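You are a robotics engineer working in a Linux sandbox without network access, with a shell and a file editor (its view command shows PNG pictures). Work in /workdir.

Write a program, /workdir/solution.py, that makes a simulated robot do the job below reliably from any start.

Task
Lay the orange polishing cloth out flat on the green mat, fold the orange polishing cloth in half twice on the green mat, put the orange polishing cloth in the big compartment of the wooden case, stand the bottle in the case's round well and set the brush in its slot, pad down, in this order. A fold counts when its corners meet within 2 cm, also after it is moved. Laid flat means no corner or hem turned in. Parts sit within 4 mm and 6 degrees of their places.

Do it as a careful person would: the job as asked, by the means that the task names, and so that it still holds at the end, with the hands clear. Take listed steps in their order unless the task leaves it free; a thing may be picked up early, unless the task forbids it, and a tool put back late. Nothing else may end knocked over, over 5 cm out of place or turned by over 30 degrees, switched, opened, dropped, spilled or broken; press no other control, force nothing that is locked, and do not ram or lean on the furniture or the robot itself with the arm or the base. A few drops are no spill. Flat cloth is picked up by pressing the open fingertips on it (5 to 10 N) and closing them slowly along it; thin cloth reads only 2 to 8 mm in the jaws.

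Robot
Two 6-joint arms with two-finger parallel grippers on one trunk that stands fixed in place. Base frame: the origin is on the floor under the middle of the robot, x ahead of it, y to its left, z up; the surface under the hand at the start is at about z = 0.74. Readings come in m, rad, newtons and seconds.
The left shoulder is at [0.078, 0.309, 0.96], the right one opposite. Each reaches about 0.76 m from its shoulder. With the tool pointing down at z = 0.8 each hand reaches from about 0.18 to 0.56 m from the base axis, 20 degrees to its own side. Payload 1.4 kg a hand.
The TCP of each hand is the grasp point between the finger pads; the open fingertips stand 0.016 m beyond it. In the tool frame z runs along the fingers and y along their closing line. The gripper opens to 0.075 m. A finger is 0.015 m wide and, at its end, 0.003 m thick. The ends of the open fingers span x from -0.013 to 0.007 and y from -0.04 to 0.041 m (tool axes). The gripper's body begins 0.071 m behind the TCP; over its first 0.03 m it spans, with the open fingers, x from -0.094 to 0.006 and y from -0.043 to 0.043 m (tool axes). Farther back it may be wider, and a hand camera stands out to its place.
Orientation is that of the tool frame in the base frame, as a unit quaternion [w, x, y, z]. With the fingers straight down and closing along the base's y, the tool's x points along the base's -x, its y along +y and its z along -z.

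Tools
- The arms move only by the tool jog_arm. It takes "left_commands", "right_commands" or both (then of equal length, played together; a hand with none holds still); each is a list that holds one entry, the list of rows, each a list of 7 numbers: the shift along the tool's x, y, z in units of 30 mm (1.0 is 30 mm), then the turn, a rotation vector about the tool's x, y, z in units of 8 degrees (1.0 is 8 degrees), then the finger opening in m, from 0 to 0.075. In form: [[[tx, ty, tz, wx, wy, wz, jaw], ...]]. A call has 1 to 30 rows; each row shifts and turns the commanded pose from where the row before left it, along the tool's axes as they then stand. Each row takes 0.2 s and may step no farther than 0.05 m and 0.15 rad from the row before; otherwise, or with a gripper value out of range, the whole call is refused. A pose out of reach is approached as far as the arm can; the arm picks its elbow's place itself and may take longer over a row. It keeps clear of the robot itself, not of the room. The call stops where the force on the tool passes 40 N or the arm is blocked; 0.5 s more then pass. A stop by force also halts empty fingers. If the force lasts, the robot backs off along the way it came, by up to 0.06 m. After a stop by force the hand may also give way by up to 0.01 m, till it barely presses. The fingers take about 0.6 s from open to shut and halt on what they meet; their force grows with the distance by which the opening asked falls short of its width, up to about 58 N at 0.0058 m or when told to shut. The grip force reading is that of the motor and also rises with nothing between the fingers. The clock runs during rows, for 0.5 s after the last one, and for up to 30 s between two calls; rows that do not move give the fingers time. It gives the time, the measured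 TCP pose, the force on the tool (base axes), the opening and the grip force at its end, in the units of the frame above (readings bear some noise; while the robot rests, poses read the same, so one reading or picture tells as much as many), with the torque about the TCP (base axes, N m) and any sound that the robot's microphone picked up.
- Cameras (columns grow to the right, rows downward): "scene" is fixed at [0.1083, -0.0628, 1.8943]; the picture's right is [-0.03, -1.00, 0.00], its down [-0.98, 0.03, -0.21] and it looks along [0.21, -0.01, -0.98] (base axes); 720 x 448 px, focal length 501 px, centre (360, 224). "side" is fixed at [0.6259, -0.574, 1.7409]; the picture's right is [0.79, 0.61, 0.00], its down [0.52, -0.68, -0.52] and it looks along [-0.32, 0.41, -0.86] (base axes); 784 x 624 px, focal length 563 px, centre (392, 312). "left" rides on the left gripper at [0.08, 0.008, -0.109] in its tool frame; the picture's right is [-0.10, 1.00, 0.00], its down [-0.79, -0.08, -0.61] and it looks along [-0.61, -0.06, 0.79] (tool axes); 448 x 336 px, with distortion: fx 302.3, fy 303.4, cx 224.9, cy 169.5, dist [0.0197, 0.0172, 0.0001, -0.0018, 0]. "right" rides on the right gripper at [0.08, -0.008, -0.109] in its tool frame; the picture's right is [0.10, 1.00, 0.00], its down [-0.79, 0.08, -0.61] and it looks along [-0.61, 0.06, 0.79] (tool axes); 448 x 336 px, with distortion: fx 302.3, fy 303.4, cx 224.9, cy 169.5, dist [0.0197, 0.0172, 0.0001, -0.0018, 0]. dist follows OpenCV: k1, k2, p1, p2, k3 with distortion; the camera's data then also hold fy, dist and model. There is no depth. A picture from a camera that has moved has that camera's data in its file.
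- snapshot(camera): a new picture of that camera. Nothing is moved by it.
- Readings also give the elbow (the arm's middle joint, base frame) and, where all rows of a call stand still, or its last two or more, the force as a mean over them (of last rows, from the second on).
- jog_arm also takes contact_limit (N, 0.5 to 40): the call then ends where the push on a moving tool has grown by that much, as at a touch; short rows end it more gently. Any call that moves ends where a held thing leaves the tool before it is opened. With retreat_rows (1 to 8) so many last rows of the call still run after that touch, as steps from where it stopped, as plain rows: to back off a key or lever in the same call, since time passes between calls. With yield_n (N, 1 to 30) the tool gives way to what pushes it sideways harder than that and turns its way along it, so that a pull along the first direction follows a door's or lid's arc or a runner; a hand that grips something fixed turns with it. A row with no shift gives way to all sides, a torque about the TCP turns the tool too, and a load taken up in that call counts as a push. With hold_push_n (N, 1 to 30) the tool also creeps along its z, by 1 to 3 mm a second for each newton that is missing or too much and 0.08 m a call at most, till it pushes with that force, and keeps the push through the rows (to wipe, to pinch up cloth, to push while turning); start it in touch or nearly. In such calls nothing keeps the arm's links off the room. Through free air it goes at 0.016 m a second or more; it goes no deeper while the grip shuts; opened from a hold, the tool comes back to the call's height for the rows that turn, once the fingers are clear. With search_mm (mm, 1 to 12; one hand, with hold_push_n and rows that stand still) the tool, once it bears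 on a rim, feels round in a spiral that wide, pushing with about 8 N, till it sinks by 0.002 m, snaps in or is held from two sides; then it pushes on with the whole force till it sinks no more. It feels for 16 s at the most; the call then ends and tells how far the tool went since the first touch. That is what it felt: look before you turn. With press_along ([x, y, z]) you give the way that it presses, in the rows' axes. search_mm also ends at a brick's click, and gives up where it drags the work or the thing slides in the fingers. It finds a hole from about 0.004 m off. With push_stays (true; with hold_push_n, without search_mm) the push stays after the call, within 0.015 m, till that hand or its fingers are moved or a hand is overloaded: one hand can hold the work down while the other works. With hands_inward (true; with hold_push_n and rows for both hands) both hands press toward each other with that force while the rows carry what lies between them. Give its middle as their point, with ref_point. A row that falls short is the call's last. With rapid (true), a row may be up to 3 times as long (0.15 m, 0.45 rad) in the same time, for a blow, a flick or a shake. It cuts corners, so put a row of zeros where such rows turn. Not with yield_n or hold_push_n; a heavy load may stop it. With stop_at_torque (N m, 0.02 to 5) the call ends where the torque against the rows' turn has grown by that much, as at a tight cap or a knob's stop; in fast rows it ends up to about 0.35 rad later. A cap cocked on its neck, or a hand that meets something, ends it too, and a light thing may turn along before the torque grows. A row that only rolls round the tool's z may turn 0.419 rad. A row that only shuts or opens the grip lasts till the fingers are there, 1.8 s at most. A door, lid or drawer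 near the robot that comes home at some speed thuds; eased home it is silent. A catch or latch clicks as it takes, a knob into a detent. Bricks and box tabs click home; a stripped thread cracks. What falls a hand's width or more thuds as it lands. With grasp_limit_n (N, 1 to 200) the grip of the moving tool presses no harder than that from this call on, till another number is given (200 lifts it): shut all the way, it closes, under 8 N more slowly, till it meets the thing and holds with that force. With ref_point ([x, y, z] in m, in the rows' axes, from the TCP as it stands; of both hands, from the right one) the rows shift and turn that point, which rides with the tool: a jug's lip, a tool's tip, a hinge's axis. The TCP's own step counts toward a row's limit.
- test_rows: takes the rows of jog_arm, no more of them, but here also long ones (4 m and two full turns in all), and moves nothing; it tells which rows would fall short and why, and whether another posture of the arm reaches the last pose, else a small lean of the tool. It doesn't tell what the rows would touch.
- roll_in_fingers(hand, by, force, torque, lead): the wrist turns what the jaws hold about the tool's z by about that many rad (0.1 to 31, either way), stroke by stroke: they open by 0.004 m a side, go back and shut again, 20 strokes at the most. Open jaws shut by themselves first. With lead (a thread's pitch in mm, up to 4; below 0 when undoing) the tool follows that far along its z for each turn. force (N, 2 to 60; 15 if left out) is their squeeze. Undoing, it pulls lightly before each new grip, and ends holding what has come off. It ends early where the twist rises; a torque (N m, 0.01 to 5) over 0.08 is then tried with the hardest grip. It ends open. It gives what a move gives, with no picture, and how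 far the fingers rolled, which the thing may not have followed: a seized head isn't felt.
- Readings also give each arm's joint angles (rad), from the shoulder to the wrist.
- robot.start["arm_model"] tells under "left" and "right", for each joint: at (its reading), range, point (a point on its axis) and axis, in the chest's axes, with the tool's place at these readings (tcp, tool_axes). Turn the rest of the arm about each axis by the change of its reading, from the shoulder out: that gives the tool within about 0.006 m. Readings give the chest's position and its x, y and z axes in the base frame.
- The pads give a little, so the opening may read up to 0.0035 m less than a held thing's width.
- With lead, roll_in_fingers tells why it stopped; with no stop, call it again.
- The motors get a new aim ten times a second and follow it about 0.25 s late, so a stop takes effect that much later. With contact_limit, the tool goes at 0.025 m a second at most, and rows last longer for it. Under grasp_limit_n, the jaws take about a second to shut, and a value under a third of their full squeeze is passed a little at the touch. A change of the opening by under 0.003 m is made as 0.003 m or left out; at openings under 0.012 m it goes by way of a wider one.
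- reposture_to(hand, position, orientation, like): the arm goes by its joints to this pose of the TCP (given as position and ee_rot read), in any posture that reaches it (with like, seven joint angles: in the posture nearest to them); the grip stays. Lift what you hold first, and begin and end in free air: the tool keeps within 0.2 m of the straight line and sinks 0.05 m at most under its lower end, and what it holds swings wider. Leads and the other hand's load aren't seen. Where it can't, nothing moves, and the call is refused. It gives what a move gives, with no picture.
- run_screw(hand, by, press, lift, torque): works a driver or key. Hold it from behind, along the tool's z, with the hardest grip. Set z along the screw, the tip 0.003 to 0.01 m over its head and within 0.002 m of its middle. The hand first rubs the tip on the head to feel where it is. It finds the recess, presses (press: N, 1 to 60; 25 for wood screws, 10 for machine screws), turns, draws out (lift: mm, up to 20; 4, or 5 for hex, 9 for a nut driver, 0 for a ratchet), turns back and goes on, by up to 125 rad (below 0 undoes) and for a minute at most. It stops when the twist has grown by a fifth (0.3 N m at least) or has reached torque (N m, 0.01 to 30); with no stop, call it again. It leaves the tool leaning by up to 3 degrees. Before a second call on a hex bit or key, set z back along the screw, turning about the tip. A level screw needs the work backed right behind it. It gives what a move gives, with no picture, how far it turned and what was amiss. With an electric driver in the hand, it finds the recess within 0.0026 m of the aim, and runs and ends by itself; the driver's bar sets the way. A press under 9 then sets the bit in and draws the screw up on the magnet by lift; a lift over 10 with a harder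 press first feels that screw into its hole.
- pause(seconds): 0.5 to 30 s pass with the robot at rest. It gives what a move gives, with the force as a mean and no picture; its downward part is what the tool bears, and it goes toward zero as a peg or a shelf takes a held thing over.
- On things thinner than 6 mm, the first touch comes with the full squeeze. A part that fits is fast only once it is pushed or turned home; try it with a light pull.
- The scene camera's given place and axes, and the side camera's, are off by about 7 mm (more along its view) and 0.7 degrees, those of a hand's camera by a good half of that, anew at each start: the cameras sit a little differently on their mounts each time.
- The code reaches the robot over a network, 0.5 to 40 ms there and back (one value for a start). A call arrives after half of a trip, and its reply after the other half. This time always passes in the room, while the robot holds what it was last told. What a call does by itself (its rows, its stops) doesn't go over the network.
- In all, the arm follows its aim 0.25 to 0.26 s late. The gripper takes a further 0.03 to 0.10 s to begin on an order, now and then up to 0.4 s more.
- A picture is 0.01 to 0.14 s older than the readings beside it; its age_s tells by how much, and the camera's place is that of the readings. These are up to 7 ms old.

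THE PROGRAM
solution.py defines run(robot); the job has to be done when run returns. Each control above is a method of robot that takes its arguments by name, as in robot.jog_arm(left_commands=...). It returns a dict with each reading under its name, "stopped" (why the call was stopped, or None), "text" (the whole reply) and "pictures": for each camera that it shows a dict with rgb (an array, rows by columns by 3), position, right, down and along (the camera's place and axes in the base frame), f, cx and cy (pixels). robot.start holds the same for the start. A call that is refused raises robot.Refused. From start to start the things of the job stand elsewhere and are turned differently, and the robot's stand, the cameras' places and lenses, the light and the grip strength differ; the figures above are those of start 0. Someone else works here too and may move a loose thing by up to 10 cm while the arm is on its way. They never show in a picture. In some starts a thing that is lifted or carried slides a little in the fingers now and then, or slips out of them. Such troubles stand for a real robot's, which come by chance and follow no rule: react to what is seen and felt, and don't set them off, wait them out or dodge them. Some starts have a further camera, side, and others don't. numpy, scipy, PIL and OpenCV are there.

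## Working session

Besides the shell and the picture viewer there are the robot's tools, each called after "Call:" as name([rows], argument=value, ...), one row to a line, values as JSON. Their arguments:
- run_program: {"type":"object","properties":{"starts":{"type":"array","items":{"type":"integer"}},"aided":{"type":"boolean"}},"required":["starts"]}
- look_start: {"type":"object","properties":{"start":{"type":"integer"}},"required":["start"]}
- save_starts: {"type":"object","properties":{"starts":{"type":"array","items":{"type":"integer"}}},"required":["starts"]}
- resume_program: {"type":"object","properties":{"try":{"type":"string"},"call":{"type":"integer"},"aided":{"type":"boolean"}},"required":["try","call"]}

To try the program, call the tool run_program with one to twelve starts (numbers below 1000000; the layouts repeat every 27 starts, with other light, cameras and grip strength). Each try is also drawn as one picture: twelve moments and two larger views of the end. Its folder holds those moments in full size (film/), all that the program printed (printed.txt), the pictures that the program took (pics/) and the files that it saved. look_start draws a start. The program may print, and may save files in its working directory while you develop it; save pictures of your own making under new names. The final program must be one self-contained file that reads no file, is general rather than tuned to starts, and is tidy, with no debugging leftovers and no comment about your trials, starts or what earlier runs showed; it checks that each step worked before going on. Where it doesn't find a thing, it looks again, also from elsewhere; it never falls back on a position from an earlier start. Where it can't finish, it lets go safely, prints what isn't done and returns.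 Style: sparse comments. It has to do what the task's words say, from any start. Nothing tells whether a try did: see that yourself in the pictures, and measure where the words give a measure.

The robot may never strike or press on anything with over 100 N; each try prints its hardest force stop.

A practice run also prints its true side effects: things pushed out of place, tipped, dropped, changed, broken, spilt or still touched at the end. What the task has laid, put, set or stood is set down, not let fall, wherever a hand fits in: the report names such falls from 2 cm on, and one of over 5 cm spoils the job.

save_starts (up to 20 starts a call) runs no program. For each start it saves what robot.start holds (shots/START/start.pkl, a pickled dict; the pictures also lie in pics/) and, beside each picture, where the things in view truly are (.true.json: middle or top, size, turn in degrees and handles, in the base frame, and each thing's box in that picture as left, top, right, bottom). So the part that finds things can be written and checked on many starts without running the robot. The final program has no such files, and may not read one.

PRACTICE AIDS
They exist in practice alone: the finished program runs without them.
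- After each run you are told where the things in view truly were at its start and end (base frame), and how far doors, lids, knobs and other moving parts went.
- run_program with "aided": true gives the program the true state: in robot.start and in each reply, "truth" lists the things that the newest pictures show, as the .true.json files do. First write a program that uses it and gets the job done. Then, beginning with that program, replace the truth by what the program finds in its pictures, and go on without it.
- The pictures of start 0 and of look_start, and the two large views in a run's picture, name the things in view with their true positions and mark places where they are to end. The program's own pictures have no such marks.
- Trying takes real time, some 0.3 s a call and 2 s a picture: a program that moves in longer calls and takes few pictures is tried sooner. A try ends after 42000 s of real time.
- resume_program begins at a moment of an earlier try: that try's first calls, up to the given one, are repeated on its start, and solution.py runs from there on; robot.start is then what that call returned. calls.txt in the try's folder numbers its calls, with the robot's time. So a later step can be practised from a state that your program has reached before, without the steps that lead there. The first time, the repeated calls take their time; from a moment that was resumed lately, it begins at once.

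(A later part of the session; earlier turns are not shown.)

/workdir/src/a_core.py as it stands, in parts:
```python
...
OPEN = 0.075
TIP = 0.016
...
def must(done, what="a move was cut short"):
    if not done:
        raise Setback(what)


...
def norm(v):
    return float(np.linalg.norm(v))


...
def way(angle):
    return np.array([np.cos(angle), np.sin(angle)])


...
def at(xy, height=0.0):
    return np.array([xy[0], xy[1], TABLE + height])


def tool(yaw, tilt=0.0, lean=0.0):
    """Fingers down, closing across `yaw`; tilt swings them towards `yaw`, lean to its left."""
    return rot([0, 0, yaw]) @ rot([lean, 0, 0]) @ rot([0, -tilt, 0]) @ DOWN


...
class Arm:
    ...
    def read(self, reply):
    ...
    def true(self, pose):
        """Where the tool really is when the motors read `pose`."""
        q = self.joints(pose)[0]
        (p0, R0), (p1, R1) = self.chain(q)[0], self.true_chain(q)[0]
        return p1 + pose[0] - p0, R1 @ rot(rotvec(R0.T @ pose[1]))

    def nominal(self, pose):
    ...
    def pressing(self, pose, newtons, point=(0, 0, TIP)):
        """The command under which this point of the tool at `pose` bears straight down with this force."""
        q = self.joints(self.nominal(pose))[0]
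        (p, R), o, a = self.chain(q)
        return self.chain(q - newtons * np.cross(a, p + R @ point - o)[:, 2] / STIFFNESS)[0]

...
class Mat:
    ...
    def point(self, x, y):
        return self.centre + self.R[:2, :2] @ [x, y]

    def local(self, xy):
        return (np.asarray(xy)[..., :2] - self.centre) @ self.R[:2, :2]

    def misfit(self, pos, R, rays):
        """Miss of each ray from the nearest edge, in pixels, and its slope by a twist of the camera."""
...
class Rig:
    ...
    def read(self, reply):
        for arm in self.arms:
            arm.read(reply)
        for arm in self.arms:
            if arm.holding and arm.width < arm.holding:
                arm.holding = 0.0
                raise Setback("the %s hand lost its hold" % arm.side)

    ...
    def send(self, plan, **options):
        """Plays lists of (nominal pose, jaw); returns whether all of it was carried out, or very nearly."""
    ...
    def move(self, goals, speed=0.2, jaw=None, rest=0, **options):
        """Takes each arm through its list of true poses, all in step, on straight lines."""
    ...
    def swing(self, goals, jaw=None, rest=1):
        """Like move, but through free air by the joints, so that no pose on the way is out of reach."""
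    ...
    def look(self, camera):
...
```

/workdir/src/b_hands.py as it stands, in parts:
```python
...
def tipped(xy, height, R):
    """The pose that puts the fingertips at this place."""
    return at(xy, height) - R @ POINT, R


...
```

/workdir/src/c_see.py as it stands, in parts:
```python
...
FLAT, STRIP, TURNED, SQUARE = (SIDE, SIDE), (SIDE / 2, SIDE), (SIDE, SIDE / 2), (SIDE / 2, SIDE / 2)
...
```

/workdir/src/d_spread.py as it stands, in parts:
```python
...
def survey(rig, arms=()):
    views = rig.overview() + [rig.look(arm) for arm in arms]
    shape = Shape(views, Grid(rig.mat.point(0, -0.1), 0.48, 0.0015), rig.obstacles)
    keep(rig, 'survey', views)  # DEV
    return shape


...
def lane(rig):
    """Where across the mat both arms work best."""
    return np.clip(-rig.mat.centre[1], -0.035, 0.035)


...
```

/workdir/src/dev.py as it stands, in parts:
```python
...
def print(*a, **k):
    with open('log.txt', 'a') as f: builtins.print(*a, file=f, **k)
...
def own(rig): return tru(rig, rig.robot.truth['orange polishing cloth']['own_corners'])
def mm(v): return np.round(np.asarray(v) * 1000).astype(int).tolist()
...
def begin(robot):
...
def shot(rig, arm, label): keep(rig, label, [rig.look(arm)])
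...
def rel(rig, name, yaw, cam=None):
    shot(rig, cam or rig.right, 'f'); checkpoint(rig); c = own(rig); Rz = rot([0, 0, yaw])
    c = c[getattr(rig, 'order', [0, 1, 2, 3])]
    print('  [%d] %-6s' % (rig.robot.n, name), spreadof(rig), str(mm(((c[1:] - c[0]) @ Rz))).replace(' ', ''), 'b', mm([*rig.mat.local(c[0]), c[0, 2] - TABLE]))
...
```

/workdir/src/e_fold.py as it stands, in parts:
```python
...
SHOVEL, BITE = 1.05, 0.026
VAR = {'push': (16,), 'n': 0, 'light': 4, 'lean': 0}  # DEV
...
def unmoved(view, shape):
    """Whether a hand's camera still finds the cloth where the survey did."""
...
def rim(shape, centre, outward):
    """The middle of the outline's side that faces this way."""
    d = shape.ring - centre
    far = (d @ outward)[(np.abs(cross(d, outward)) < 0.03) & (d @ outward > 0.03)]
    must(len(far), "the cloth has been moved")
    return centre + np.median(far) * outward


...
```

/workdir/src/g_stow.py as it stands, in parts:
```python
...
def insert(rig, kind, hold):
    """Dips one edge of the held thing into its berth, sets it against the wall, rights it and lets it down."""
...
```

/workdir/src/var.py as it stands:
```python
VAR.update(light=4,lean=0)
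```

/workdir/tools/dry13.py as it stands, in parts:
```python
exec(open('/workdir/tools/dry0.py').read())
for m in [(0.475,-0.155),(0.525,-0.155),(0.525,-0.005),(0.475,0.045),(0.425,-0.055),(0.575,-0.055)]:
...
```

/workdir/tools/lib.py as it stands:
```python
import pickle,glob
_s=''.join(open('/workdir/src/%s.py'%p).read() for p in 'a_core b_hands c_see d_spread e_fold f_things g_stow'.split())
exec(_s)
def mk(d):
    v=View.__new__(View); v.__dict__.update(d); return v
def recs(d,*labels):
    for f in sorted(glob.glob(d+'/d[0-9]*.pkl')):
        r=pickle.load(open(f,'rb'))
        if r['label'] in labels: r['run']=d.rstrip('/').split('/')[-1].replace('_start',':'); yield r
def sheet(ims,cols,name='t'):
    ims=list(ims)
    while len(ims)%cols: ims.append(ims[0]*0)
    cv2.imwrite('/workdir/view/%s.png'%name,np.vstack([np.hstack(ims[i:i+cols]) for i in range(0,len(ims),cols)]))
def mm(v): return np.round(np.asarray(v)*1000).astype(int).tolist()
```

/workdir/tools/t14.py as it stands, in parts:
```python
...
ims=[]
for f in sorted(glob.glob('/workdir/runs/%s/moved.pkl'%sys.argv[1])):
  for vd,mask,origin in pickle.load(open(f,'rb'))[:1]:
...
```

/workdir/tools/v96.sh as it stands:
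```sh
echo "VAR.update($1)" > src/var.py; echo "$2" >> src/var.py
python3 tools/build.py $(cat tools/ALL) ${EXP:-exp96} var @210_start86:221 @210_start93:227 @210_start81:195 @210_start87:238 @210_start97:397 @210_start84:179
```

```bash
cd /workdir && cat > src/exp98.py <<'EOF'
VAR.update(arch=0.055, lead=0.016, bite=0.028, top=0.135, out=0.03)
def shovel(arm, xy, height, yaw, width=0.0, push=0.0, lean=SHOVEL):
    """The command and opening that put the lower fingertip at this place; the hand lies low, across `yaw`."""
    R, toe = tool(yaw, 0, -arm.sign * lean), np.array([-0.003, arm.sign * (width / 2 + 0.003), TIP])
    pose = at(xy, height) - R @ toe, R
    return arm.pressing(pose, push, toe) if push else arm.nominal(pose), width

def arch(rig, shape):
    arm = rig.right
    centre, yaw, _ = shape.misfit(TURNED)
    centre = (rim(shape, centre, way(yaw)) + rim(shape, centre, -way(yaw))) / 2 - VAR['lead'] * way(yaw)
    def pose(height): return tipped(centre - VAR['out'] * way(yaw + np.pi / 2), height, tool(yaw + np.pi / 2, 0.55))
    must(rig.swing({arm: pose(0.07)}, jaw=OPEN) and unmoved(rig.look(arm), shape), "the cloth has been moved")
    c0 = own(rig)[rig.order]; print('  corners', mm((c0[:, :2] - centre) @ way(yaw) - VAR['lead']), mm((c0[:, :2] - centre) @ way(yaw + np.pi / 2)))
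    must(rig.move({arm: [pose(height) for height in (0.03, 0.008)]}, speed=0.12))
    steps = [(force, OPEN) for force in np.linspace(0, 8, 4)] + [(8, jaw) for jaw in np.linspace(OPEN, VAR['arch'], 6)] + [(8, VAR['arch'])]
    rig.send({arm: [(arm.pressing(pose(0), force), jaw) for force, jaw in steps]})
    rig.move({arm: [pose(height) for height in (0.01, 0.05)]}, speed=0.12)
    shot(rig, arm, 'f'); print('  arch', mm((own(rig)[rig.order] - c0)[:, :2] @ way(yaw)))
    return centre, yaw

def fold_twice(rig, shape):
    centre, yaw = arch(rig, shape)
    across = way(yaw + np.pi / 2)
    ends = [rim(shape, centre, side * across) for side in (1, -1)]
    centre, half = np.mean(ends, 0), norm(ends[0] - ends[1]) / 2
    def go(stops, push=0.0):
        rig.send({arm: [shovel(arm, np.array([x, y]) + arm.sign * out * way(turn + np.pi / 2), height, turn, width, push) for x, y, turn, out, height, width in stops] for arm in rig.arms})
    def path(*stops, step=0.02):
        stops = np.array(stops)
        return np.vstack([np.linspace(a, b, 2 + int(norm((b - a) * [1, 1, 0.2, 1, 1, 2]) / step))[1:] for a, b in zip(stops, stops[1:])])
    here, grip = (*centre, yaw), half - VAR['bite']
    must(rig.swing({arm: arm.true(shovel(arm, centre + arm.sign * (half + 0.03) * across, 0.06, yaw, 0.04)[0]) for arm in rig.arms}, jaw=0.04))
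    go(path((*here, half + 0.03, 0.06, 0.04), (*here, half + 0.015, 0.008, 0.04)))
    go(path(*[(*here, half + 0.015, 0, 0.04)] * 3, *[(*here, grip, 0, 0.04)] * 2, step=0.009), 1.5)
    for arm in rig.arms: shot(rig, arm, 'f')
    go(path((*here, grip, 0, 0.04), (*here, grip, 0.035, 0.04), *[(*here, grip, 0.035, 0)] * 3))
    for arm in rig.arms: shot(rig, arm, 'f')
    c = own(rig)[rig.order]; print('  tent', mm((c[:, :2] - centre) @ way(yaw)), 'w', mm(rig.left.width * 10), mm(rig.right.width * 10))
    def on(x, height, out=grip + 0.002, width=0): return (*rig.mat.point(x, lane(rig)), rig.mat.yaw, out, height, width)
    end = min(rig.mat.local([0.52, 0])[0], 0.02); begin_ = max(end - 0.16, -0.2)
    go(path((*here, grip, 0.035, 0), on(rig.mat.local(centre)[0] - 0.02, 0.1), *[on(begin_, VAR['top'])] * 3))
    rel(rig, 'hang2', rig.mat.yaw)
    go(path(on(begin_, VAR['top']), on(begin_ + 0.05, 0.112), on(begin_ + 0.095, 0.07), on(begin_ + 0.125, 0.02), on(begin_ + 0.135, 0.008), on(end, 0.006)))
    rel(rig, 'laid2', rig.mat.yaw)
    go(path(on(end, 0.006), on(end, 0.006, width=0.025), on(end, 0.006, half + 0.015, 0.025), on(end, 0.05, half + 0.03, 0.025), step=0.012))
    rel(rig, 'free2', rig.mat.yaw); shot(rig, rig.left, 'f')
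def main(robot):
    global LIMIT
    LIMIT = 9999
    rig = begin(robot)
    fold_twice(rig, survey(rig))
EOF
EXP=exp98 sh tools/v96.sh "light=4"
```

```text
TWICE fold_twice
```

Call:
resume_program(try="210_start93", call=227, aided=true)

```text
start 93: the program ran to its end; ended at 397 s after 26 calls; force stops 0; side effects: none; picture: runs/220_start93/film.png
truly, at the start (base frame, m): orange polishing cloth middle [0.416, -0.271, 0.757], its own corners [[0.419, -0.165, 0.741], [0.416, -0.246, 0.741], [0.467, -0.361, 0.741], [0.456, -0.253, 0.741]], 25% lying open; green mat top [0.475, -0.005, 0.74], turned -90.0 degrees; big compartment of the wooden case top [0.435, 0.348, 0.75], turned -90.0 degrees; cleaner bottle middle [0.471, 0.583, 0.789], turned -25.0 degrees; record brush middle [0.399, 0.482, 0.76], turned -81.0 degrees; cleaning job tray middle [0.435, 0.36, 0.747], turned -90.0 degrees; wooden case middle [0.435, 0.318, 0.758], turned -90.0 degrees
truly, at the end (base frame, m): orange polishing cloth middle [0.43, -0.015, 0.749], its own corners [[0.403, -0.086, 0.742], [0.365, -0.078, 0.75], [0.406, -0.104, 0.741], [0.423, -0.082, 0.743]], 27% lying open; green mat top [0.475, -0.005, 0.74], turned -90.0 degrees; big compartment of the wooden case top [0.435, 0.348, 0.75], turned -90.0 degrees; cleaner bottle middle [0.471, 0.583, 0.789], turned -25.0 degrees; record brush middle [0.399, 0.482, 0.76], turned -81.0 degrees; wooden case middle [0.435, 0.318, 0.758], turned -90.0 degrees; cleaning job tray middle [0.435, 0.36, 0.747], turned -90.0 degrees
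truly, parts that move: channel one fader slides from 0 (shut) to 70 (open) mm: 0 at the start, 0 to 0 on the way, 0 at the end; channel two fader slides from 0 (shut) to 70 (open) mm: 8 at the start, 8 to 8 on the way, 8 at the end; channel three fader slides from 0 (shut) to 70 (open) mm: 4 at the start, 4 to 4 on the way, 4 at the end; channel four fader slides from 0 (shut) to 70 (open) mm: 0 at the start, 0 to 0 on the way, 0 at the end; channel five fader slides from 0 (shut) to 70 (open) mm: 8 at the start, 8 to 8 on the way, 8 at the end; channel six fader slides from 0 (shut) to 70 (open) mm: 4 at the start, 4 to 4 on the way, 4 at the end
```

```bash
cd /workdir && cat runs/220_*/log.txt | cut -c1-170; G=1 python3 tools/fp.py f,tent 5 320 220_start93
```

```text
  corners [-129, -122, 122, 124] [-61, -66, -59, -65]
  arch [13, 13, -8, -11]
  tent [-92, -78, 120, 113] w 0 16
  [248] hang2  94/102 [[-31,32,14],[45,-23,-25],[22,-11,-50]] b [-177, -82, 59]
  [250] laid2  62/62 [[22,6,1],[1,-18,-2],[-40,5,7]] b [-67, -80, 3]
  [252] free2  58/59 [[20,4,1],[3,-18,-1],[-38,8,8]] b [-72, -81, 2]
```

View /workdir/view/t.png

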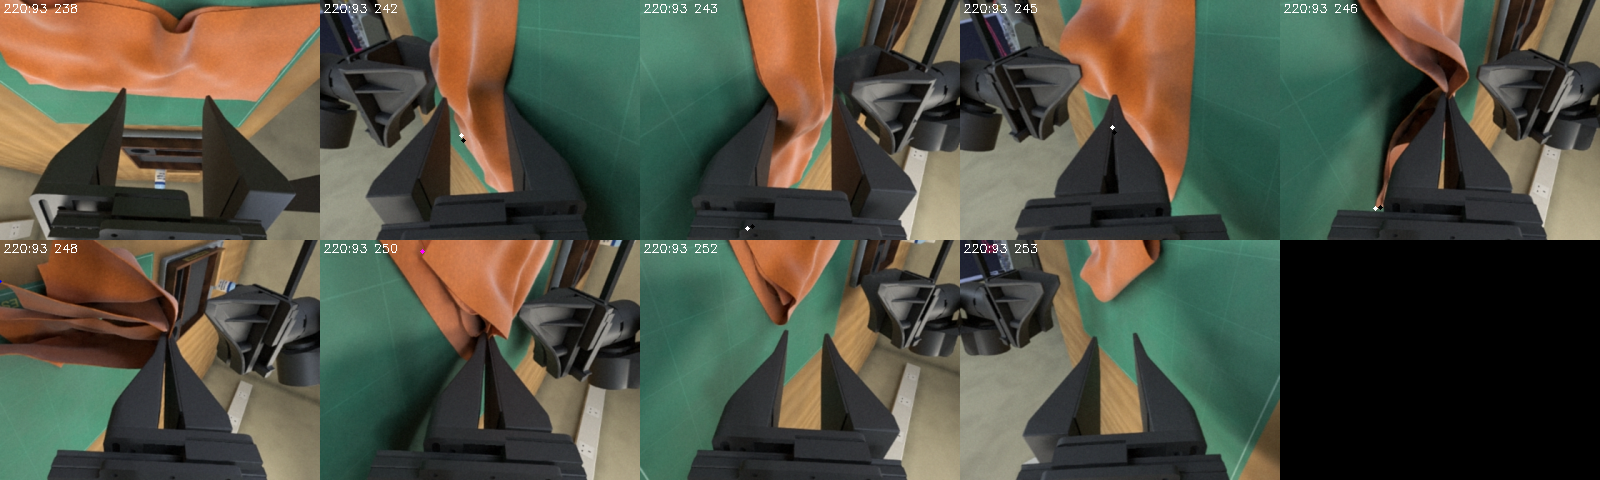

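```bash
cd /workdir && EXP=exp98 sh tools/v96.sh "out=-0.005,arch=0.05"
```

```text
TWICE fold_twice
```

Call:
resume_program(try="210_start93", call=227, aided=true)

```text
start 93: the program ran to its end; ended at 391 s after 26 calls; force stops 0; side effects: none; picture: runs/221_start93/film.png
truly, at the start (base frame, m): orange polishing cloth middle [0.416, -0.271, 0.757], its own corners [[0.419, -0.165, 0.741], [0.416, -0.246, 0.741], [0.467, -0.361, 0.741], [0.456, -0.253, 0.741]], 25% lying open; green mat top [0.475, -0.005, 0.74], turned -90.0 degrees; big compartment of the wooden case top [0.435, 0.348, 0.75], turned -90.0 degrees; cleaner bottle middle [0.471, 0.583, 0.789], turned -25.0 degrees; record brush middle [0.399, 0.482, 0.76], turned -81.0 degrees; cleaning job tray middle [0.435, 0.36, 0.747], turned -90.0 degrees; wooden case middle [0.435, 0.318, 0.758], turned -90.0 degrees
truly, at the end (base frame, m): orange polishing cloth middle [0.442, -0.008, 0.752], its own corners [[0.346, 0.01, 0.741], [0.433, -0.005, 0.741], [0.52, -0.053, 0.741], [0.384, -0.072, 0.741]], 27% lying open; green mat top [0.475, -0.005, 0.74], turned -90.0 degrees; big compartment of the wooden case top [0.435, 0.348, 0.75], turned -90.0 degrees; cleaner bottle middle [0.471, 0.583, 0.789], turned -25.0 degrees; record brush middle [0.399, 0.482, 0.76], turned -81.0 degrees; wooden case middle [0.435, 0.318, 0.758], turned -90.0 degrees; cleaning job tray middle [0.435, 0.36, 0.747], turned -90.0 degrees
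truly, parts that move: channel one fader slides from 0 (shut) to 70 (open) mm: 0 at the start, 0 to 0 on the way, 0 at the end; channel two fader slides from 0 (shut) to 70 (open) mm: 8 at the start, 8 to 8 on the way, 8 at the end; channel three fader slides from 0 (shut) to 70 (open) mm: 4 at the start, 4 to 4 on the way, 4 at the end; channel four fader slides from 0 (shut) to 70 (open) mm: 0 at the start, 0 to 0 on the way, 0 at the end; channel five fader slides from 0 (shut) to 70 (open) mm: 8 at the start, 8 to 8 on the way, 8 at the end; channel six fader slides from 0 (shut) to 70 (open) mm: 4 at the start, 4 to 4 on the way, 4 at the end
```

Call:
resume_program(try="210_start86", call=221, aided=true)

```text
start 86: the program ran to its end; ended at 390 s after 26 calls; force stops 0; side effects: none; picture: runs/222_start86/film.png
truly, at the start (base frame, m): orange polishing cloth middle [0.467, -0.252, 0.757], its own corners [[0.46, -0.149, 0.741], [0.478, -0.227, 0.741], [0.525, -0.346, 0.741], [0.504, -0.221, 0.75]], 23% lying open; green mat top [0.475, 0.045, 0.74], turned -90.0 degrees; big compartment of the wooden case top [0.435, 0.398, 0.75], turned -90.0 degrees; cleaner bottle middle [0.495, 0.646, 0.789], turned -20.0 degrees; record brush middle [0.399, 0.532, 0.76], turned -81.0 degrees; cleaning job tray middle [0.435, 0.41, 0.747], turned -90.0 degrees; wooden case middle [0.435, 0.368, 0.758], turned -90.0 degrees
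truly, at the end (base frame, m): orange polishing cloth middle [0.447, 0.038, 0.751], its own corners [[0.349, 0.096, 0.741], [0.44, 0.0, 0.746], [0.419, -0.053, 0.747], [0.401, -0.035, 0.741]], 30% lying open; green mat top [0.475, 0.045, 0.74], turned -90.0 degrees; big compartment of the wooden case top [0.435, 0.398, 0.75], turned -90.0 degrees; cleaner bottle middle [0.495, 0.646, 0.789], turned -20.0 degrees; record brush middle [0.399, 0.532, 0.76], turned -81.0 degrees; wooden case middle [0.435, 0.368, 0.758], turned -90.0 degrees; cleaning job tray middle [0.435, 0.41, 0.747], turned -90.0 degrees
truly, parts that move: channel one fader slides from 0 (shut) to 70 (open) mm: 0 at the start, 0 to 0 on the way, 0 at the end; channel two fader slides from 0 (shut) to 70 (open) mm: 8 at the start, 8 to 8 on the way, 8 at the end; channel three fader slides from 0 (shut) to 70 (open) mm: 4 at the start, 4 to 4 on the way, 4 at the end; channel four fader slides from 0 (shut) to 70 (open) mm: 0 at the start, 0 to 0 on the way, 0 at the end; channel five fader slides from 0 (shut) to 70 (open) mm: 8 at the start, 8 to 8 on the way, 8 at the end; channel six fader slides from 0 (shut) to 70 (open) mm: 4 at the start, 4 to 4 on the way, 4 at the end; effect fader slides from 0 (shut) to 70 (open) mm: 0 at the start, 0 to 0 on the way, 0 at the end; group fader slides from 0 (shut) to 70 (open) mm: 0 at the start, 0 to 0 on the way, 0 at the end
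```

```bash
cd /workdir && cat runs/22[12]_*/log.txt | cut -c1-170; python3 tools/fp.py f,tent 5 320 '22[12]_*'
```

```text
  corners [-129, -122, 122, 124] [-61, -66, -59, -65]
  arch [0, -5, -6, -6]
  tent [-109, -100, 120, 124] w 16 16
  [248] hang2  151/153 [[-38,-78,60],[113,-83,33],[84,-30,0]] b [-174, 35, 1]
  [250] laid2  183/183 [[51,-74,3],[180,-31,0],[87,-2,0]] b [-134, 14, 1]
  [252] free2  185/185 [[38,-82,0],[174,-63,0],[87,-15,0]] b [-129, 15, 1]
  corners [-130, -125, 126, 124] [-63, -65, -62, -64]
  arch [9, 9, -11, -11]
  tent [-96, -88, 121, 119] w 17 17
  [242] hang2  180/181 [[9,-120,50],[128,-127,19],[90,-114,-3]] b [-200, 32, 4]
  [244] laid2  165/165 [[31,-131,-6],[61,-153,-2],[76,-103,4]] b [-117, 53, 7]
  [246] free2  165/165 [[52,-131,0],[70,-149,6],[91,-96,5]] b [-126, 51, 1]
```

View /workdir/view/t.png

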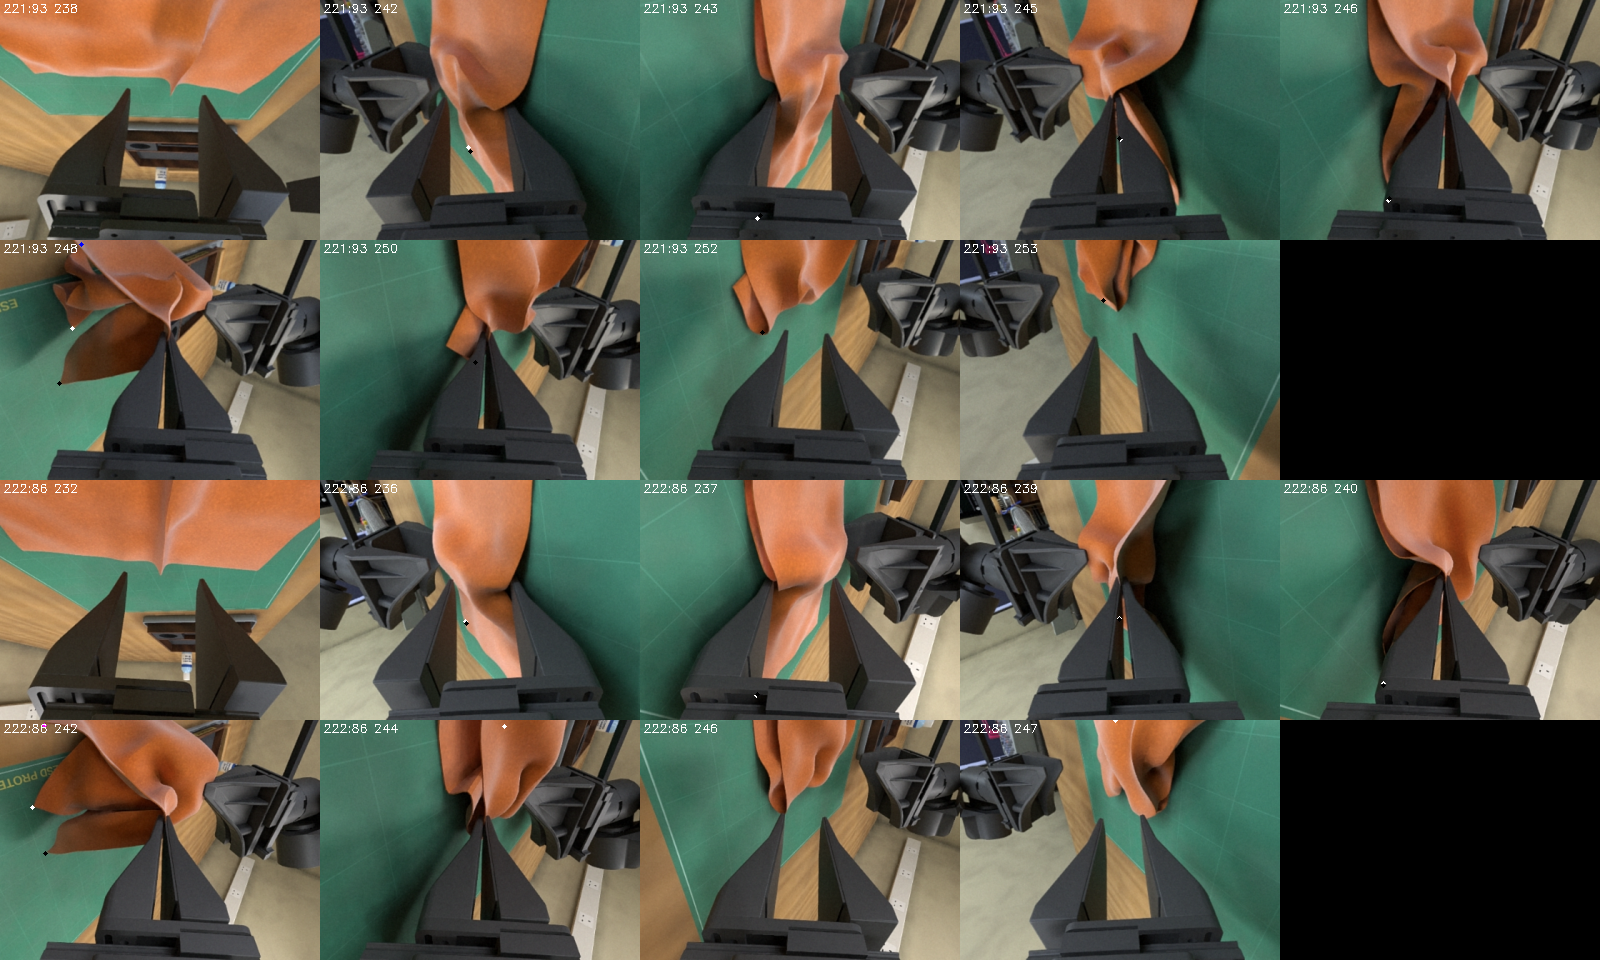

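```bash
cd /workdir && python3 - <<'EOF'
s = open('src/exp98.py').read()
s = s.replace("go(path((*here, grip, 0, 0.04), (*here, grip, 0.035, 0.04), *[(*here, grip, 0.035, 0)] * 3))",
 "go(path((*here, grip, 0, 0.04), (*here, grip, 0.022, 0.02), *[(*here, grip, 0.028, 0)] * 3, (*here, grip + 0.005, 0.035, 0))); grip += 0.004")
open('src/exp98.py', 'w').write(s)
EOF
EXP=exp98 sh tools/v96.sh "out=0.012,arch=0.047,bite=0.014,lead=0.006"
```

```text
TWICE fold_twice
```

Call:
resume_program(try="210_start93", call=227, aided=true)

```text
start 93: the program ran to its end; ended at 391 s after 26 calls; force stops 0; side effects: none; picture: runs/223_start93/film.png
truly, at the start (base frame, m): orange polishing cloth middle [0.416, -0.271, 0.757], its own corners [[0.419, -0.165, 0.741], [0.416, -0.246, 0.741], [0.467, -0.361, 0.741], [0.456, -0.253, 0.741]], 25% lying open; green mat top [0.475, -0.005, 0.74], turned -90.0 degrees; big compartment of the wooden case top [0.435, 0.348, 0.75], turned -90.0 degrees; cleaner bottle middle [0.471, 0.583, 0.789], turned -25.0 degrees; record brush middle [0.399, 0.482, 0.76], turned -81.0 degrees; cleaning job tray middle [0.435, 0.36, 0.747], turned -90.0 degrees; wooden case middle [0.435, 0.318, 0.758], turned -90.0 degrees
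truly, at the end (base frame, m): orange polishing cloth middle [0.45, 0.044, 0.749], its own corners [[0.353, -0.004, 0.741], [0.45, 0.085, 0.741], [0.477, -0.035, 0.741], [0.384, -0.037, 0.741]], 34% lying open; green mat top [0.475, -0.005, 0.74], turned -90.0 degrees; big compartment of the wooden case top [0.435, 0.348, 0.75], turned -90.0 degrees; cleaner bottle middle [0.471, 0.583, 0.789], turned -25.0 degrees; record brush middle [0.399, 0.482, 0.76], turned -81.0 degrees; wooden case middle [0.435, 0.318, 0.758], turned -90.0 degrees; cleaning job tray middle [0.435, 0.36, 0.747], turned -90.0 degrees
truly, parts that move: channel one fader slides from 0 (shut) to 70 (open) mm: 0 at the start, 0 to 0 on the way, 0 at the end; channel two fader slides from 0 (shut) to 70 (open) mm: 8 at the start, 8 to 8 on the way, 8 at the end; channel three fader slides from 0 (shut) to 70 (open) mm: 4 at the start, 4 to 4 on the way, 4 at the end; channel four fader slides from 0 (shut) to 70 (open) mm: 0 at the start, 0 to 0 on the way, 0 at the end; channel five fader slides from 0 (shut) to 70 (open) mm: 8 at the start, 8 to 8 on the way, 8 at the end; channel six fader slides from 0 (shut) to 70 (open) mm: 4 at the start, 4 to 4 on the way, 4 at the end
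```

Call:
resume_program(try="210_start86", call=221, aided=true)

```text
start 86: the program ran to its end; ended at 389 s after 26 calls; force stops 0; side effects: none; picture: runs/224_start86/film.png
truly, at the start (base frame, m): orange polishing cloth middle [0.467, -0.252, 0.757], its own corners [[0.46, -0.149, 0.741], [0.478, -0.227, 0.741], [0.525, -0.346, 0.741], [0.504, -0.221, 0.75]], 23% lying open; green mat top [0.475, 0.045, 0.74], turned -90.0 degrees; big compartment of the wooden case top [0.435, 0.398, 0.75], turned -90.0 degrees; cleaner bottle middle [0.495, 0.646, 0.789], turned -20.0 degrees; record brush middle [0.399, 0.532, 0.76], turned -81.0 degrees; cleaning job tray middle [0.435, 0.41, 0.747], turned -90.0 degrees; wooden case middle [0.435, 0.368, 0.758], turned -90.0 degrees
truly, at the end (base frame, m): orange polishing cloth middle [0.441, -0.038, 0.748], its own corners [[0.34, -0.07, 0.744], [0.546, -0.087, 0.742], [0.498, -0.088, 0.744], [0.39, -0.106, 0.741]], 34% lying open; green mat top [0.475, 0.045, 0.74], turned -90.0 degrees; big compartment of the wooden case top [0.435, 0.398, 0.75], turned -90.0 degrees; cleaner bottle middle [0.495, 0.646, 0.789], turned -20.0 degrees; record brush middle [0.399, 0.532, 0.76], turned -81.0 degrees; wooden case middle [0.435, 0.368, 0.758], turned -90.0 degrees; cleaning job tray middle [0.435, 0.41, 0.747], turned -90.0 degrees
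truly, parts that move: channel one fader slides from 0 (shut) to 70 (open) mm: 0 at the start, 0 to 0 on the way, 0 at the end; channel two fader slides from 0 (shut) to 70 (open) mm: 8 at the start, 8 to 8 on the way, 8 at the end; channel three fader slides from 0 (shut) to 70 (open) mm: 4 at the start, 4 to 4 on the way, 4 at the end; channel four fader slides from 0 (shut) to 70 (open) mm: 0 at the start, 0 to 0 on the way, 0 at the end; channel five fader slides from 0 (shut) to 70 (open) mm: 8 at the start, 8 to 8 on the way, 8 at the end; channel six fader slides from 0 (shut) to 70 (open) mm: 4 at the start, 4 to 4 on the way, 4 at the end; effect fader slides from 0 (shut) to 70 (open) mm: 0 at the start, 0 to 0 on the way, 0 at the end; group fader slides from 0 (shut) to 70 (open) mm: 0 at the start, 0 to 0 on the way, 0 at the end
```

```bash
cd /workdir && cat runs/22[34]_*/log.txt | cut -c1-170; python3 tools/fp.py f,tent 5 320 '22[34]_*'
```

```text
  corners [-129, -122, 122, 124] [-61, -66, -59, -65]
  arch [16, 15, -13, -15]
  tent [-112, -105, 116, 115] w 70 16
  [248] hang2  130/137 [[9,-46,46],[83,-45,38],[83,61,4]] b [-190, -2, -3]
  [250] laid2  132/132 [[28,-38,0],[122,-50,0],[103,70,0]] b [-130, 1, 1]
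  [252] free2  139/139 [[31,-33,0],[124,-31,0],[97,89,0]] b [-122, 1, 1]
  corners [-130, -125, 126, 124] [-63, -65, -62, -64]
  arch [17, 16, -14, -15]
  tent [-110, -110, 122, 117] w 0 15
  [242] hang2  214/218 [[-11,-22,40],[109,10,53],[203,-12,1]] b [-159, -126, 6]
  [244] laid2  202/202 [[63,-27,-4],[156,2,-2],[202,-10,-1]] b [-136, -118, 5]
  [246] free2  207/207 [[50,-36,-3],[158,-18,0],[206,-17,-2]] b [-135, -115, 4]
```

View /workdir/view/t.png

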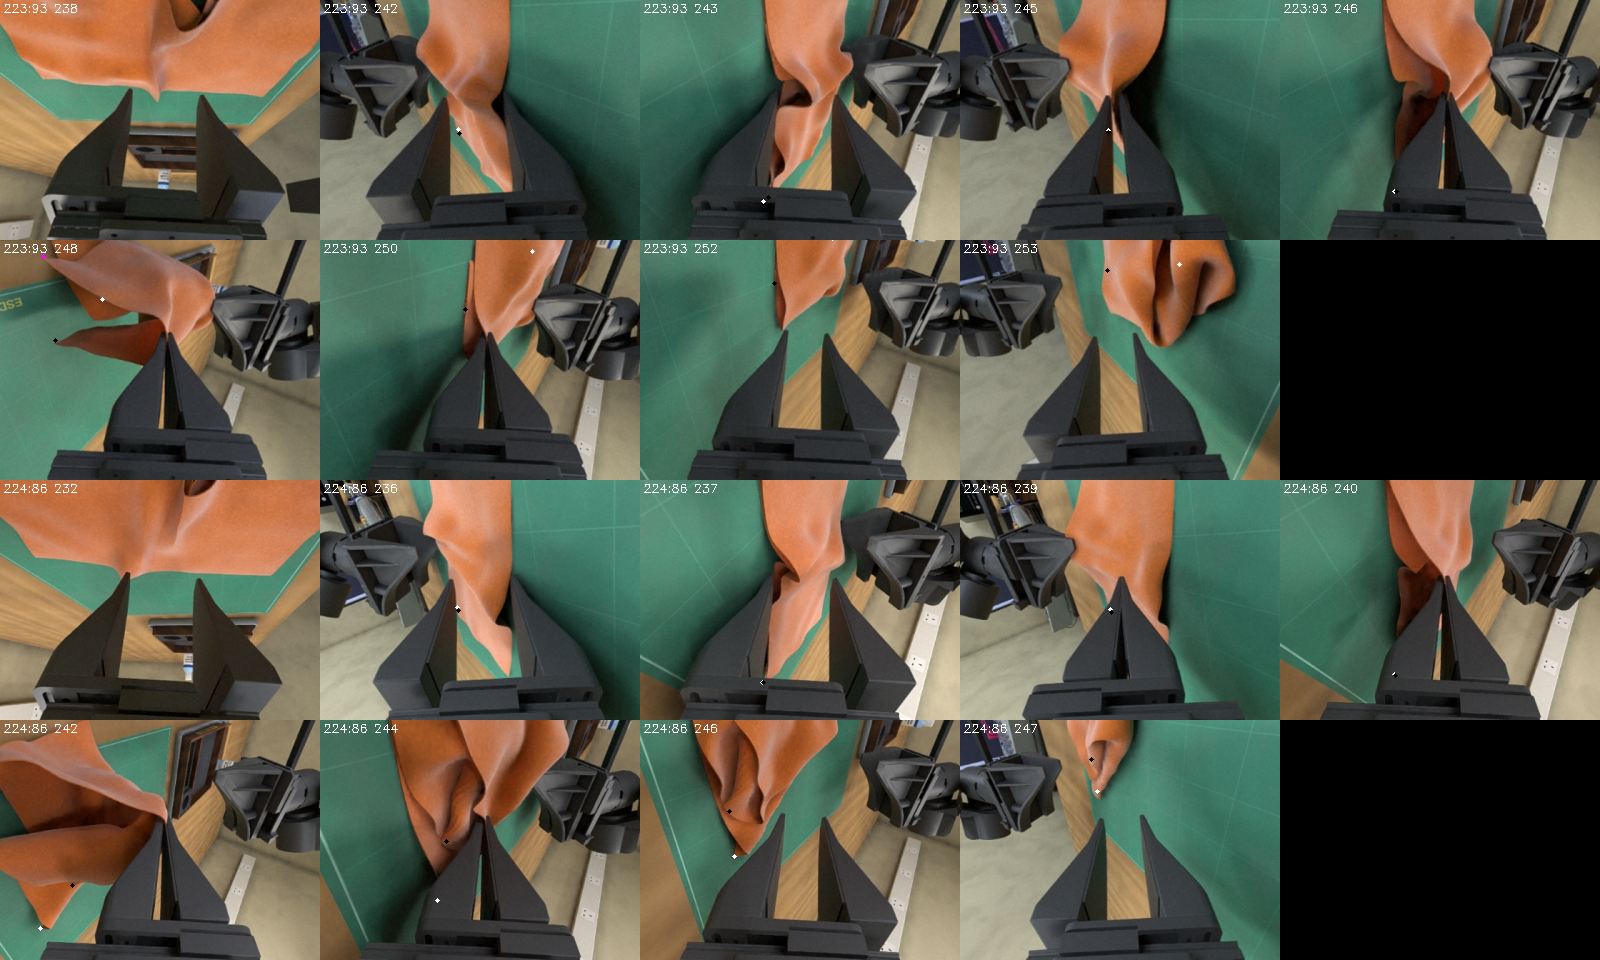

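```bash
cd /workdir && EXP=exp97 sh tools/v96.sh "light=4" "BRINK = (-0.04, 0.03), (-0.02, 0.008), (0.012, 0.008), (0.03, 0.022)"
```

```text
(no output)
```

Call:
resume_program(try="210_start86", call=221, aided=true)

```text
start 86: the program ran to its end; ended at 394 s after 43 calls; force stops 0; side effects: none; picture: runs/225_start86/film.png
truly, at the start (base frame, m): orange polishing cloth middle [0.467, -0.252, 0.757], its own corners [[0.46, -0.149, 0.741], [0.478, -0.227, 0.741], [0.525, -0.346, 0.741], [0.504, -0.221, 0.75]], 23% lying open; green mat top [0.475, 0.045, 0.74], turned -90.0 degrees; big compartment of the wooden case top [0.435, 0.398, 0.75], turned -90.0 degrees; cleaner bottle middle [0.495, 0.646, 0.789], turned -20.0 degrees; record brush middle [0.399, 0.532, 0.76], turned -81.0 degrees; cleaning job tray middle [0.435, 0.41, 0.747], turned -90.0 degrees; wooden case middle [0.435, 0.368, 0.758], turned -90.0 degrees
truly, at the end (base frame, m): orange polishing cloth middle [0.413, 0.003, 0.743], its own corners [[0.337, -0.049, 0.742], [0.366, -0.061, 0.741], [0.369, -0.065, 0.741], [0.352, -0.055, 0.743]], 28% lying open; green mat top [0.475, 0.045, 0.74], turned -90.0 degrees; big compartment of the wooden case top [0.435, 0.398, 0.75], turned -90.0 degrees; cleaner bottle middle [0.495, 0.646, 0.789], turned -20.0 degrees; record brush middle [0.399, 0.532, 0.76], turned -81.0 degrees; wooden case middle [0.435, 0.368, 0.758], turned -90.0 degrees; cleaning job tray middle [0.435, 0.41, 0.747], turned -90.0 degrees
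truly, parts that move: channel one fader slides from 0 (shut) to 70 (open) mm: 0 at the start, 0 to 0 on the way, 0 at the end; channel two fader slides from 0 (shut) to 70 (open) mm: 8 at the start, 8 to 8 on the way, 8 at the end; channel three fader slides from 0 (shut) to 70 (open) mm: 4 at the start, 4 to 4 on the way, 4 at the end; channel four fader slides from 0 (shut) to 70 (open) mm: 0 at the start, 0 to 0 on the way, 0 at the end; channel five fader slides from 0 (shut) to 70 (open) mm: 8 at the start, 8 to 8 on the way, 8 at the end; channel six fader slides from 0 (shut) to 70 (open) mm: 4 at the start, 4 to 4 on the way, 4 at the end; effect fader slides from 0 (shut) to 70 (open) mm: 0 at the start, 0 to 0 on the way, 0 at the end; group fader slides from 0 (shut) to 70 (open) mm: 0 at the start, 0 to 0 on the way, 0 at the end
```

```bash
cd /workdir && EXP=exp97 sh tools/v96.sh "light=4" "BRINK = (-0.04, 0.03), (-0.02, 0.009), (0.03, 0.009)"
```

```text
(no output)
```

Call:
resume_program(try="210_start86", call=221, aided=true)

```text
start 86: the program ran to its end; ended at 397 s after 44 calls; force stops 0; side effects: none; picture: runs/226_start86/film.png
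truly, at the start (base frame, m): orange polishing cloth middle [0.467, -0.252, 0.757], its own corners [[0.46, -0.149, 0.741], [0.478, -0.227, 0.741], [0.525, -0.346, 0.741], [0.504, -0.221, 0.75]], 23% lying open; green mat top [0.475, 0.045, 0.74], turned -90.0 degrees; big compartment of the wooden case top [0.435, 0.398, 0.75], turned -90.0 degrees; cleaner bottle middle [0.495, 0.646, 0.789], turned -20.0 degrees; record brush middle [0.399, 0.532, 0.76], turned -81.0 degrees; cleaning job tray middle [0.435, 0.41, 0.747], turned -90.0 degrees; wooden case middle [0.435, 0.368, 0.758], turned -90.0 degrees
truly, at the end (base frame, m): orange polishing cloth middle [0.416, -0.005, 0.743], its own corners [[0.351, -0.066, 0.741], [0.368, -0.073, 0.741], [0.371, -0.075, 0.741], [0.366, -0.069, 0.743]], 28% lying open; green mat top [0.475, 0.045, 0.74], turned -90.0 degrees; big compartment of the wooden case top [0.435, 0.398, 0.75], turned -90.0 degrees; cleaner bottle middle [0.495, 0.646, 0.789], turned -20.0 degrees; record brush middle [0.399, 0.532, 0.76], turned -81.0 degrees; wooden case middle [0.435, 0.368, 0.758], turned -90.0 degrees; cleaning job tray middle [0.435, 0.41, 0.747], turned -90.0 degrees
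truly, parts that move: channel one fader slides from 0 (shut) to 70 (open) mm: 0 at the start, 0 to 0 on the way, 0 at the end; channel two fader slides from 0 (shut) to 70 (open) mm: 8 at the start, 8 to 8 on the way, 8 at the end; channel three fader slides from 0 (shut) to 70 (open) mm: 4 at the start, 4 to 4 on the way, 4 at the end; channel four fader slides from 0 (shut) to 70 (open) mm: 0 at the start, 0 to 0 on the way, 0 at the end; channel five fader slides from 0 (shut) to 70 (open) mm: 8 at the start, 8 to 8 on the way, 8 at the end; channel six fader slides from 0 (shut) to 70 (open) mm: 4 at the start, 4 to 4 on the way, 4 at the end; effect fader slides from 0 (shut) to 70 (open) mm: 0 at the start, 0 to 0 on the way, 0 at the end; group fader slides from 0 (shut) to 70 (open) mm: 0 at the start, 0 to 0 on the way, 0 at the end
```

```bash
cd /workdir && cat runs/22[56]_*/log.txt | grep -v "jaw [3-7][0-9]" | cut -c1-170; cat > tools/zoom.py <<'EOF'
import sys; sys.path.insert(0,'/workdir/tools')
from lib import *
# zoom.py count runs...: the last pictures of each run, enlarged round the fingertips
k=int(sys.argv[1]); ims=[]
for a in sys.argv[2:]:
  for dd in sorted(glob.glob('/workdir/runs/%s'%a)):
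    for r in list(recs(dd,'f','tent'))[-k:]:
        v=mk(r['views'][0]); im=cv2.resize(v.rgb[20:200,104:424],(400,225),interpolation=cv2.INTER_CUBIC)[...,::-1].copy()
        cv2.putText(im,'%s %d'%(r['run'],r['n']),(3,12),0,0.4,(255,255,255),1); ims.append(im)
sheet(ims,k)
EOF
python3 tools/zoom.py 4 '219_*' '22[56]_*'
```

```text
   jaw 28 [22, 22, -24, -24] l x-1.1 z-1.6 l0.2 r x-3.1 z-2.2 l0.9
   jaw 18 [26, 27, -30, -29] l x-0.6 z-1.5 l0.2 r x-3.3 z-2.2 l1.1
   jaw 18 [26, 26, -29, -28] l x-1.2 z1.2 l0.1 r x0.1 z1.7 l0.2
   jaw 11 [27, 30, -28, -27] l x-0.9 z1.0 l0.2 r x0.3 z1.7 l0.0
   jaw 3 [27, 33, -29, -27] l x-0.4 z1.3 l0.1 r x1.0 z2.0 l-0.1
  [251] shut2 g7516 e19 tilt 0 [130,125,-126,-124] [-26,-33,30,29] [1,0,3,3] w 2527
  [254] tent l [89, 94] true [] [] w 25
  [255] tent r [99, 94] true [100, 88, -89, -91] [-14, -17, -13, -11] w 27
[255 382s] pinched open 0.38 top 58 [[-134,-72,2],[47,-128,1],[49,-127,1],[-123,-79,2]] w [25, 27]
  [258] hang2  29/33 [[5,-10,19],[26,-12,17],[28,4,16]] b [-253, -90, 31]
  [260] laid2  35/35 [[16,-5,1],[32,-14,-1],[29,-10,-1]] b [-138, -95, 2]
  [263] free2  36/36 [[15,-6,1],[32,-16,-1],[29,-12,-1]] b [-138, -94, 2]
   ! stopped 241 row 2 (right hand): the held thing left the tool; the commanded pose is now the ['slow_pinch', 'bear', 'send'] [0.8, 0.1, 0.5] [-0.8, -0.6, 0.5] [0.4735,
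   jaw 29 [17, 19, -19, -18] l x0.3 z-1.9 l-0.3 r x-5.0 z-3.8 l1.1
   jaw 18 [21, 23, -26, -24] l x-1.7 z-1.7 l0.1 r x-4.7 z-2.7 l1.1
   jaw 18 [21, 23, -26, -24] l x-0.4 z0.9 l-0.1 r x-1.5 z1.0 l0.3
   jaw 12 [24, 26, -29, -27] l x-0.4 z0.8 l-0.4 r x-0.7 z1.5 l0.2
   jaw 3 [25, 32, -31, -27] l x-0.8 z1.0 l-0.1 r x-0.3 z1.4 l0.2
  [252] shut2 g7516 e19 tilt 0 [130,125,-126,-124] [-20,-27,37,34] [1,-1,-1,1] w 2528
  [255] tent l [88, 94] true [] [] w 25
  [256] tent r [70, 93] true [103, 91, -89, -89] [-11, -15, -13, -13] w 28
[256 384s] pinched open 0.38 top 55 [[-142,-69,1],[41,-130,1],[40,-130,2],[-131,-76,1]] w [25, 28]
  [259] hang2  34/35 [[3,2,13],[27,3,1],[31,14,-4]] b [-255, -106, 48]
  [261] laid2  22/22 [[11,-2,2],[18,-12,0],[16,-10,1]] b [-142, -93, 1]
  [264] free2  22/22 [[15,-3,2],[20,-9,0],[17,-7,0]] b [-124, -111, 1]
```

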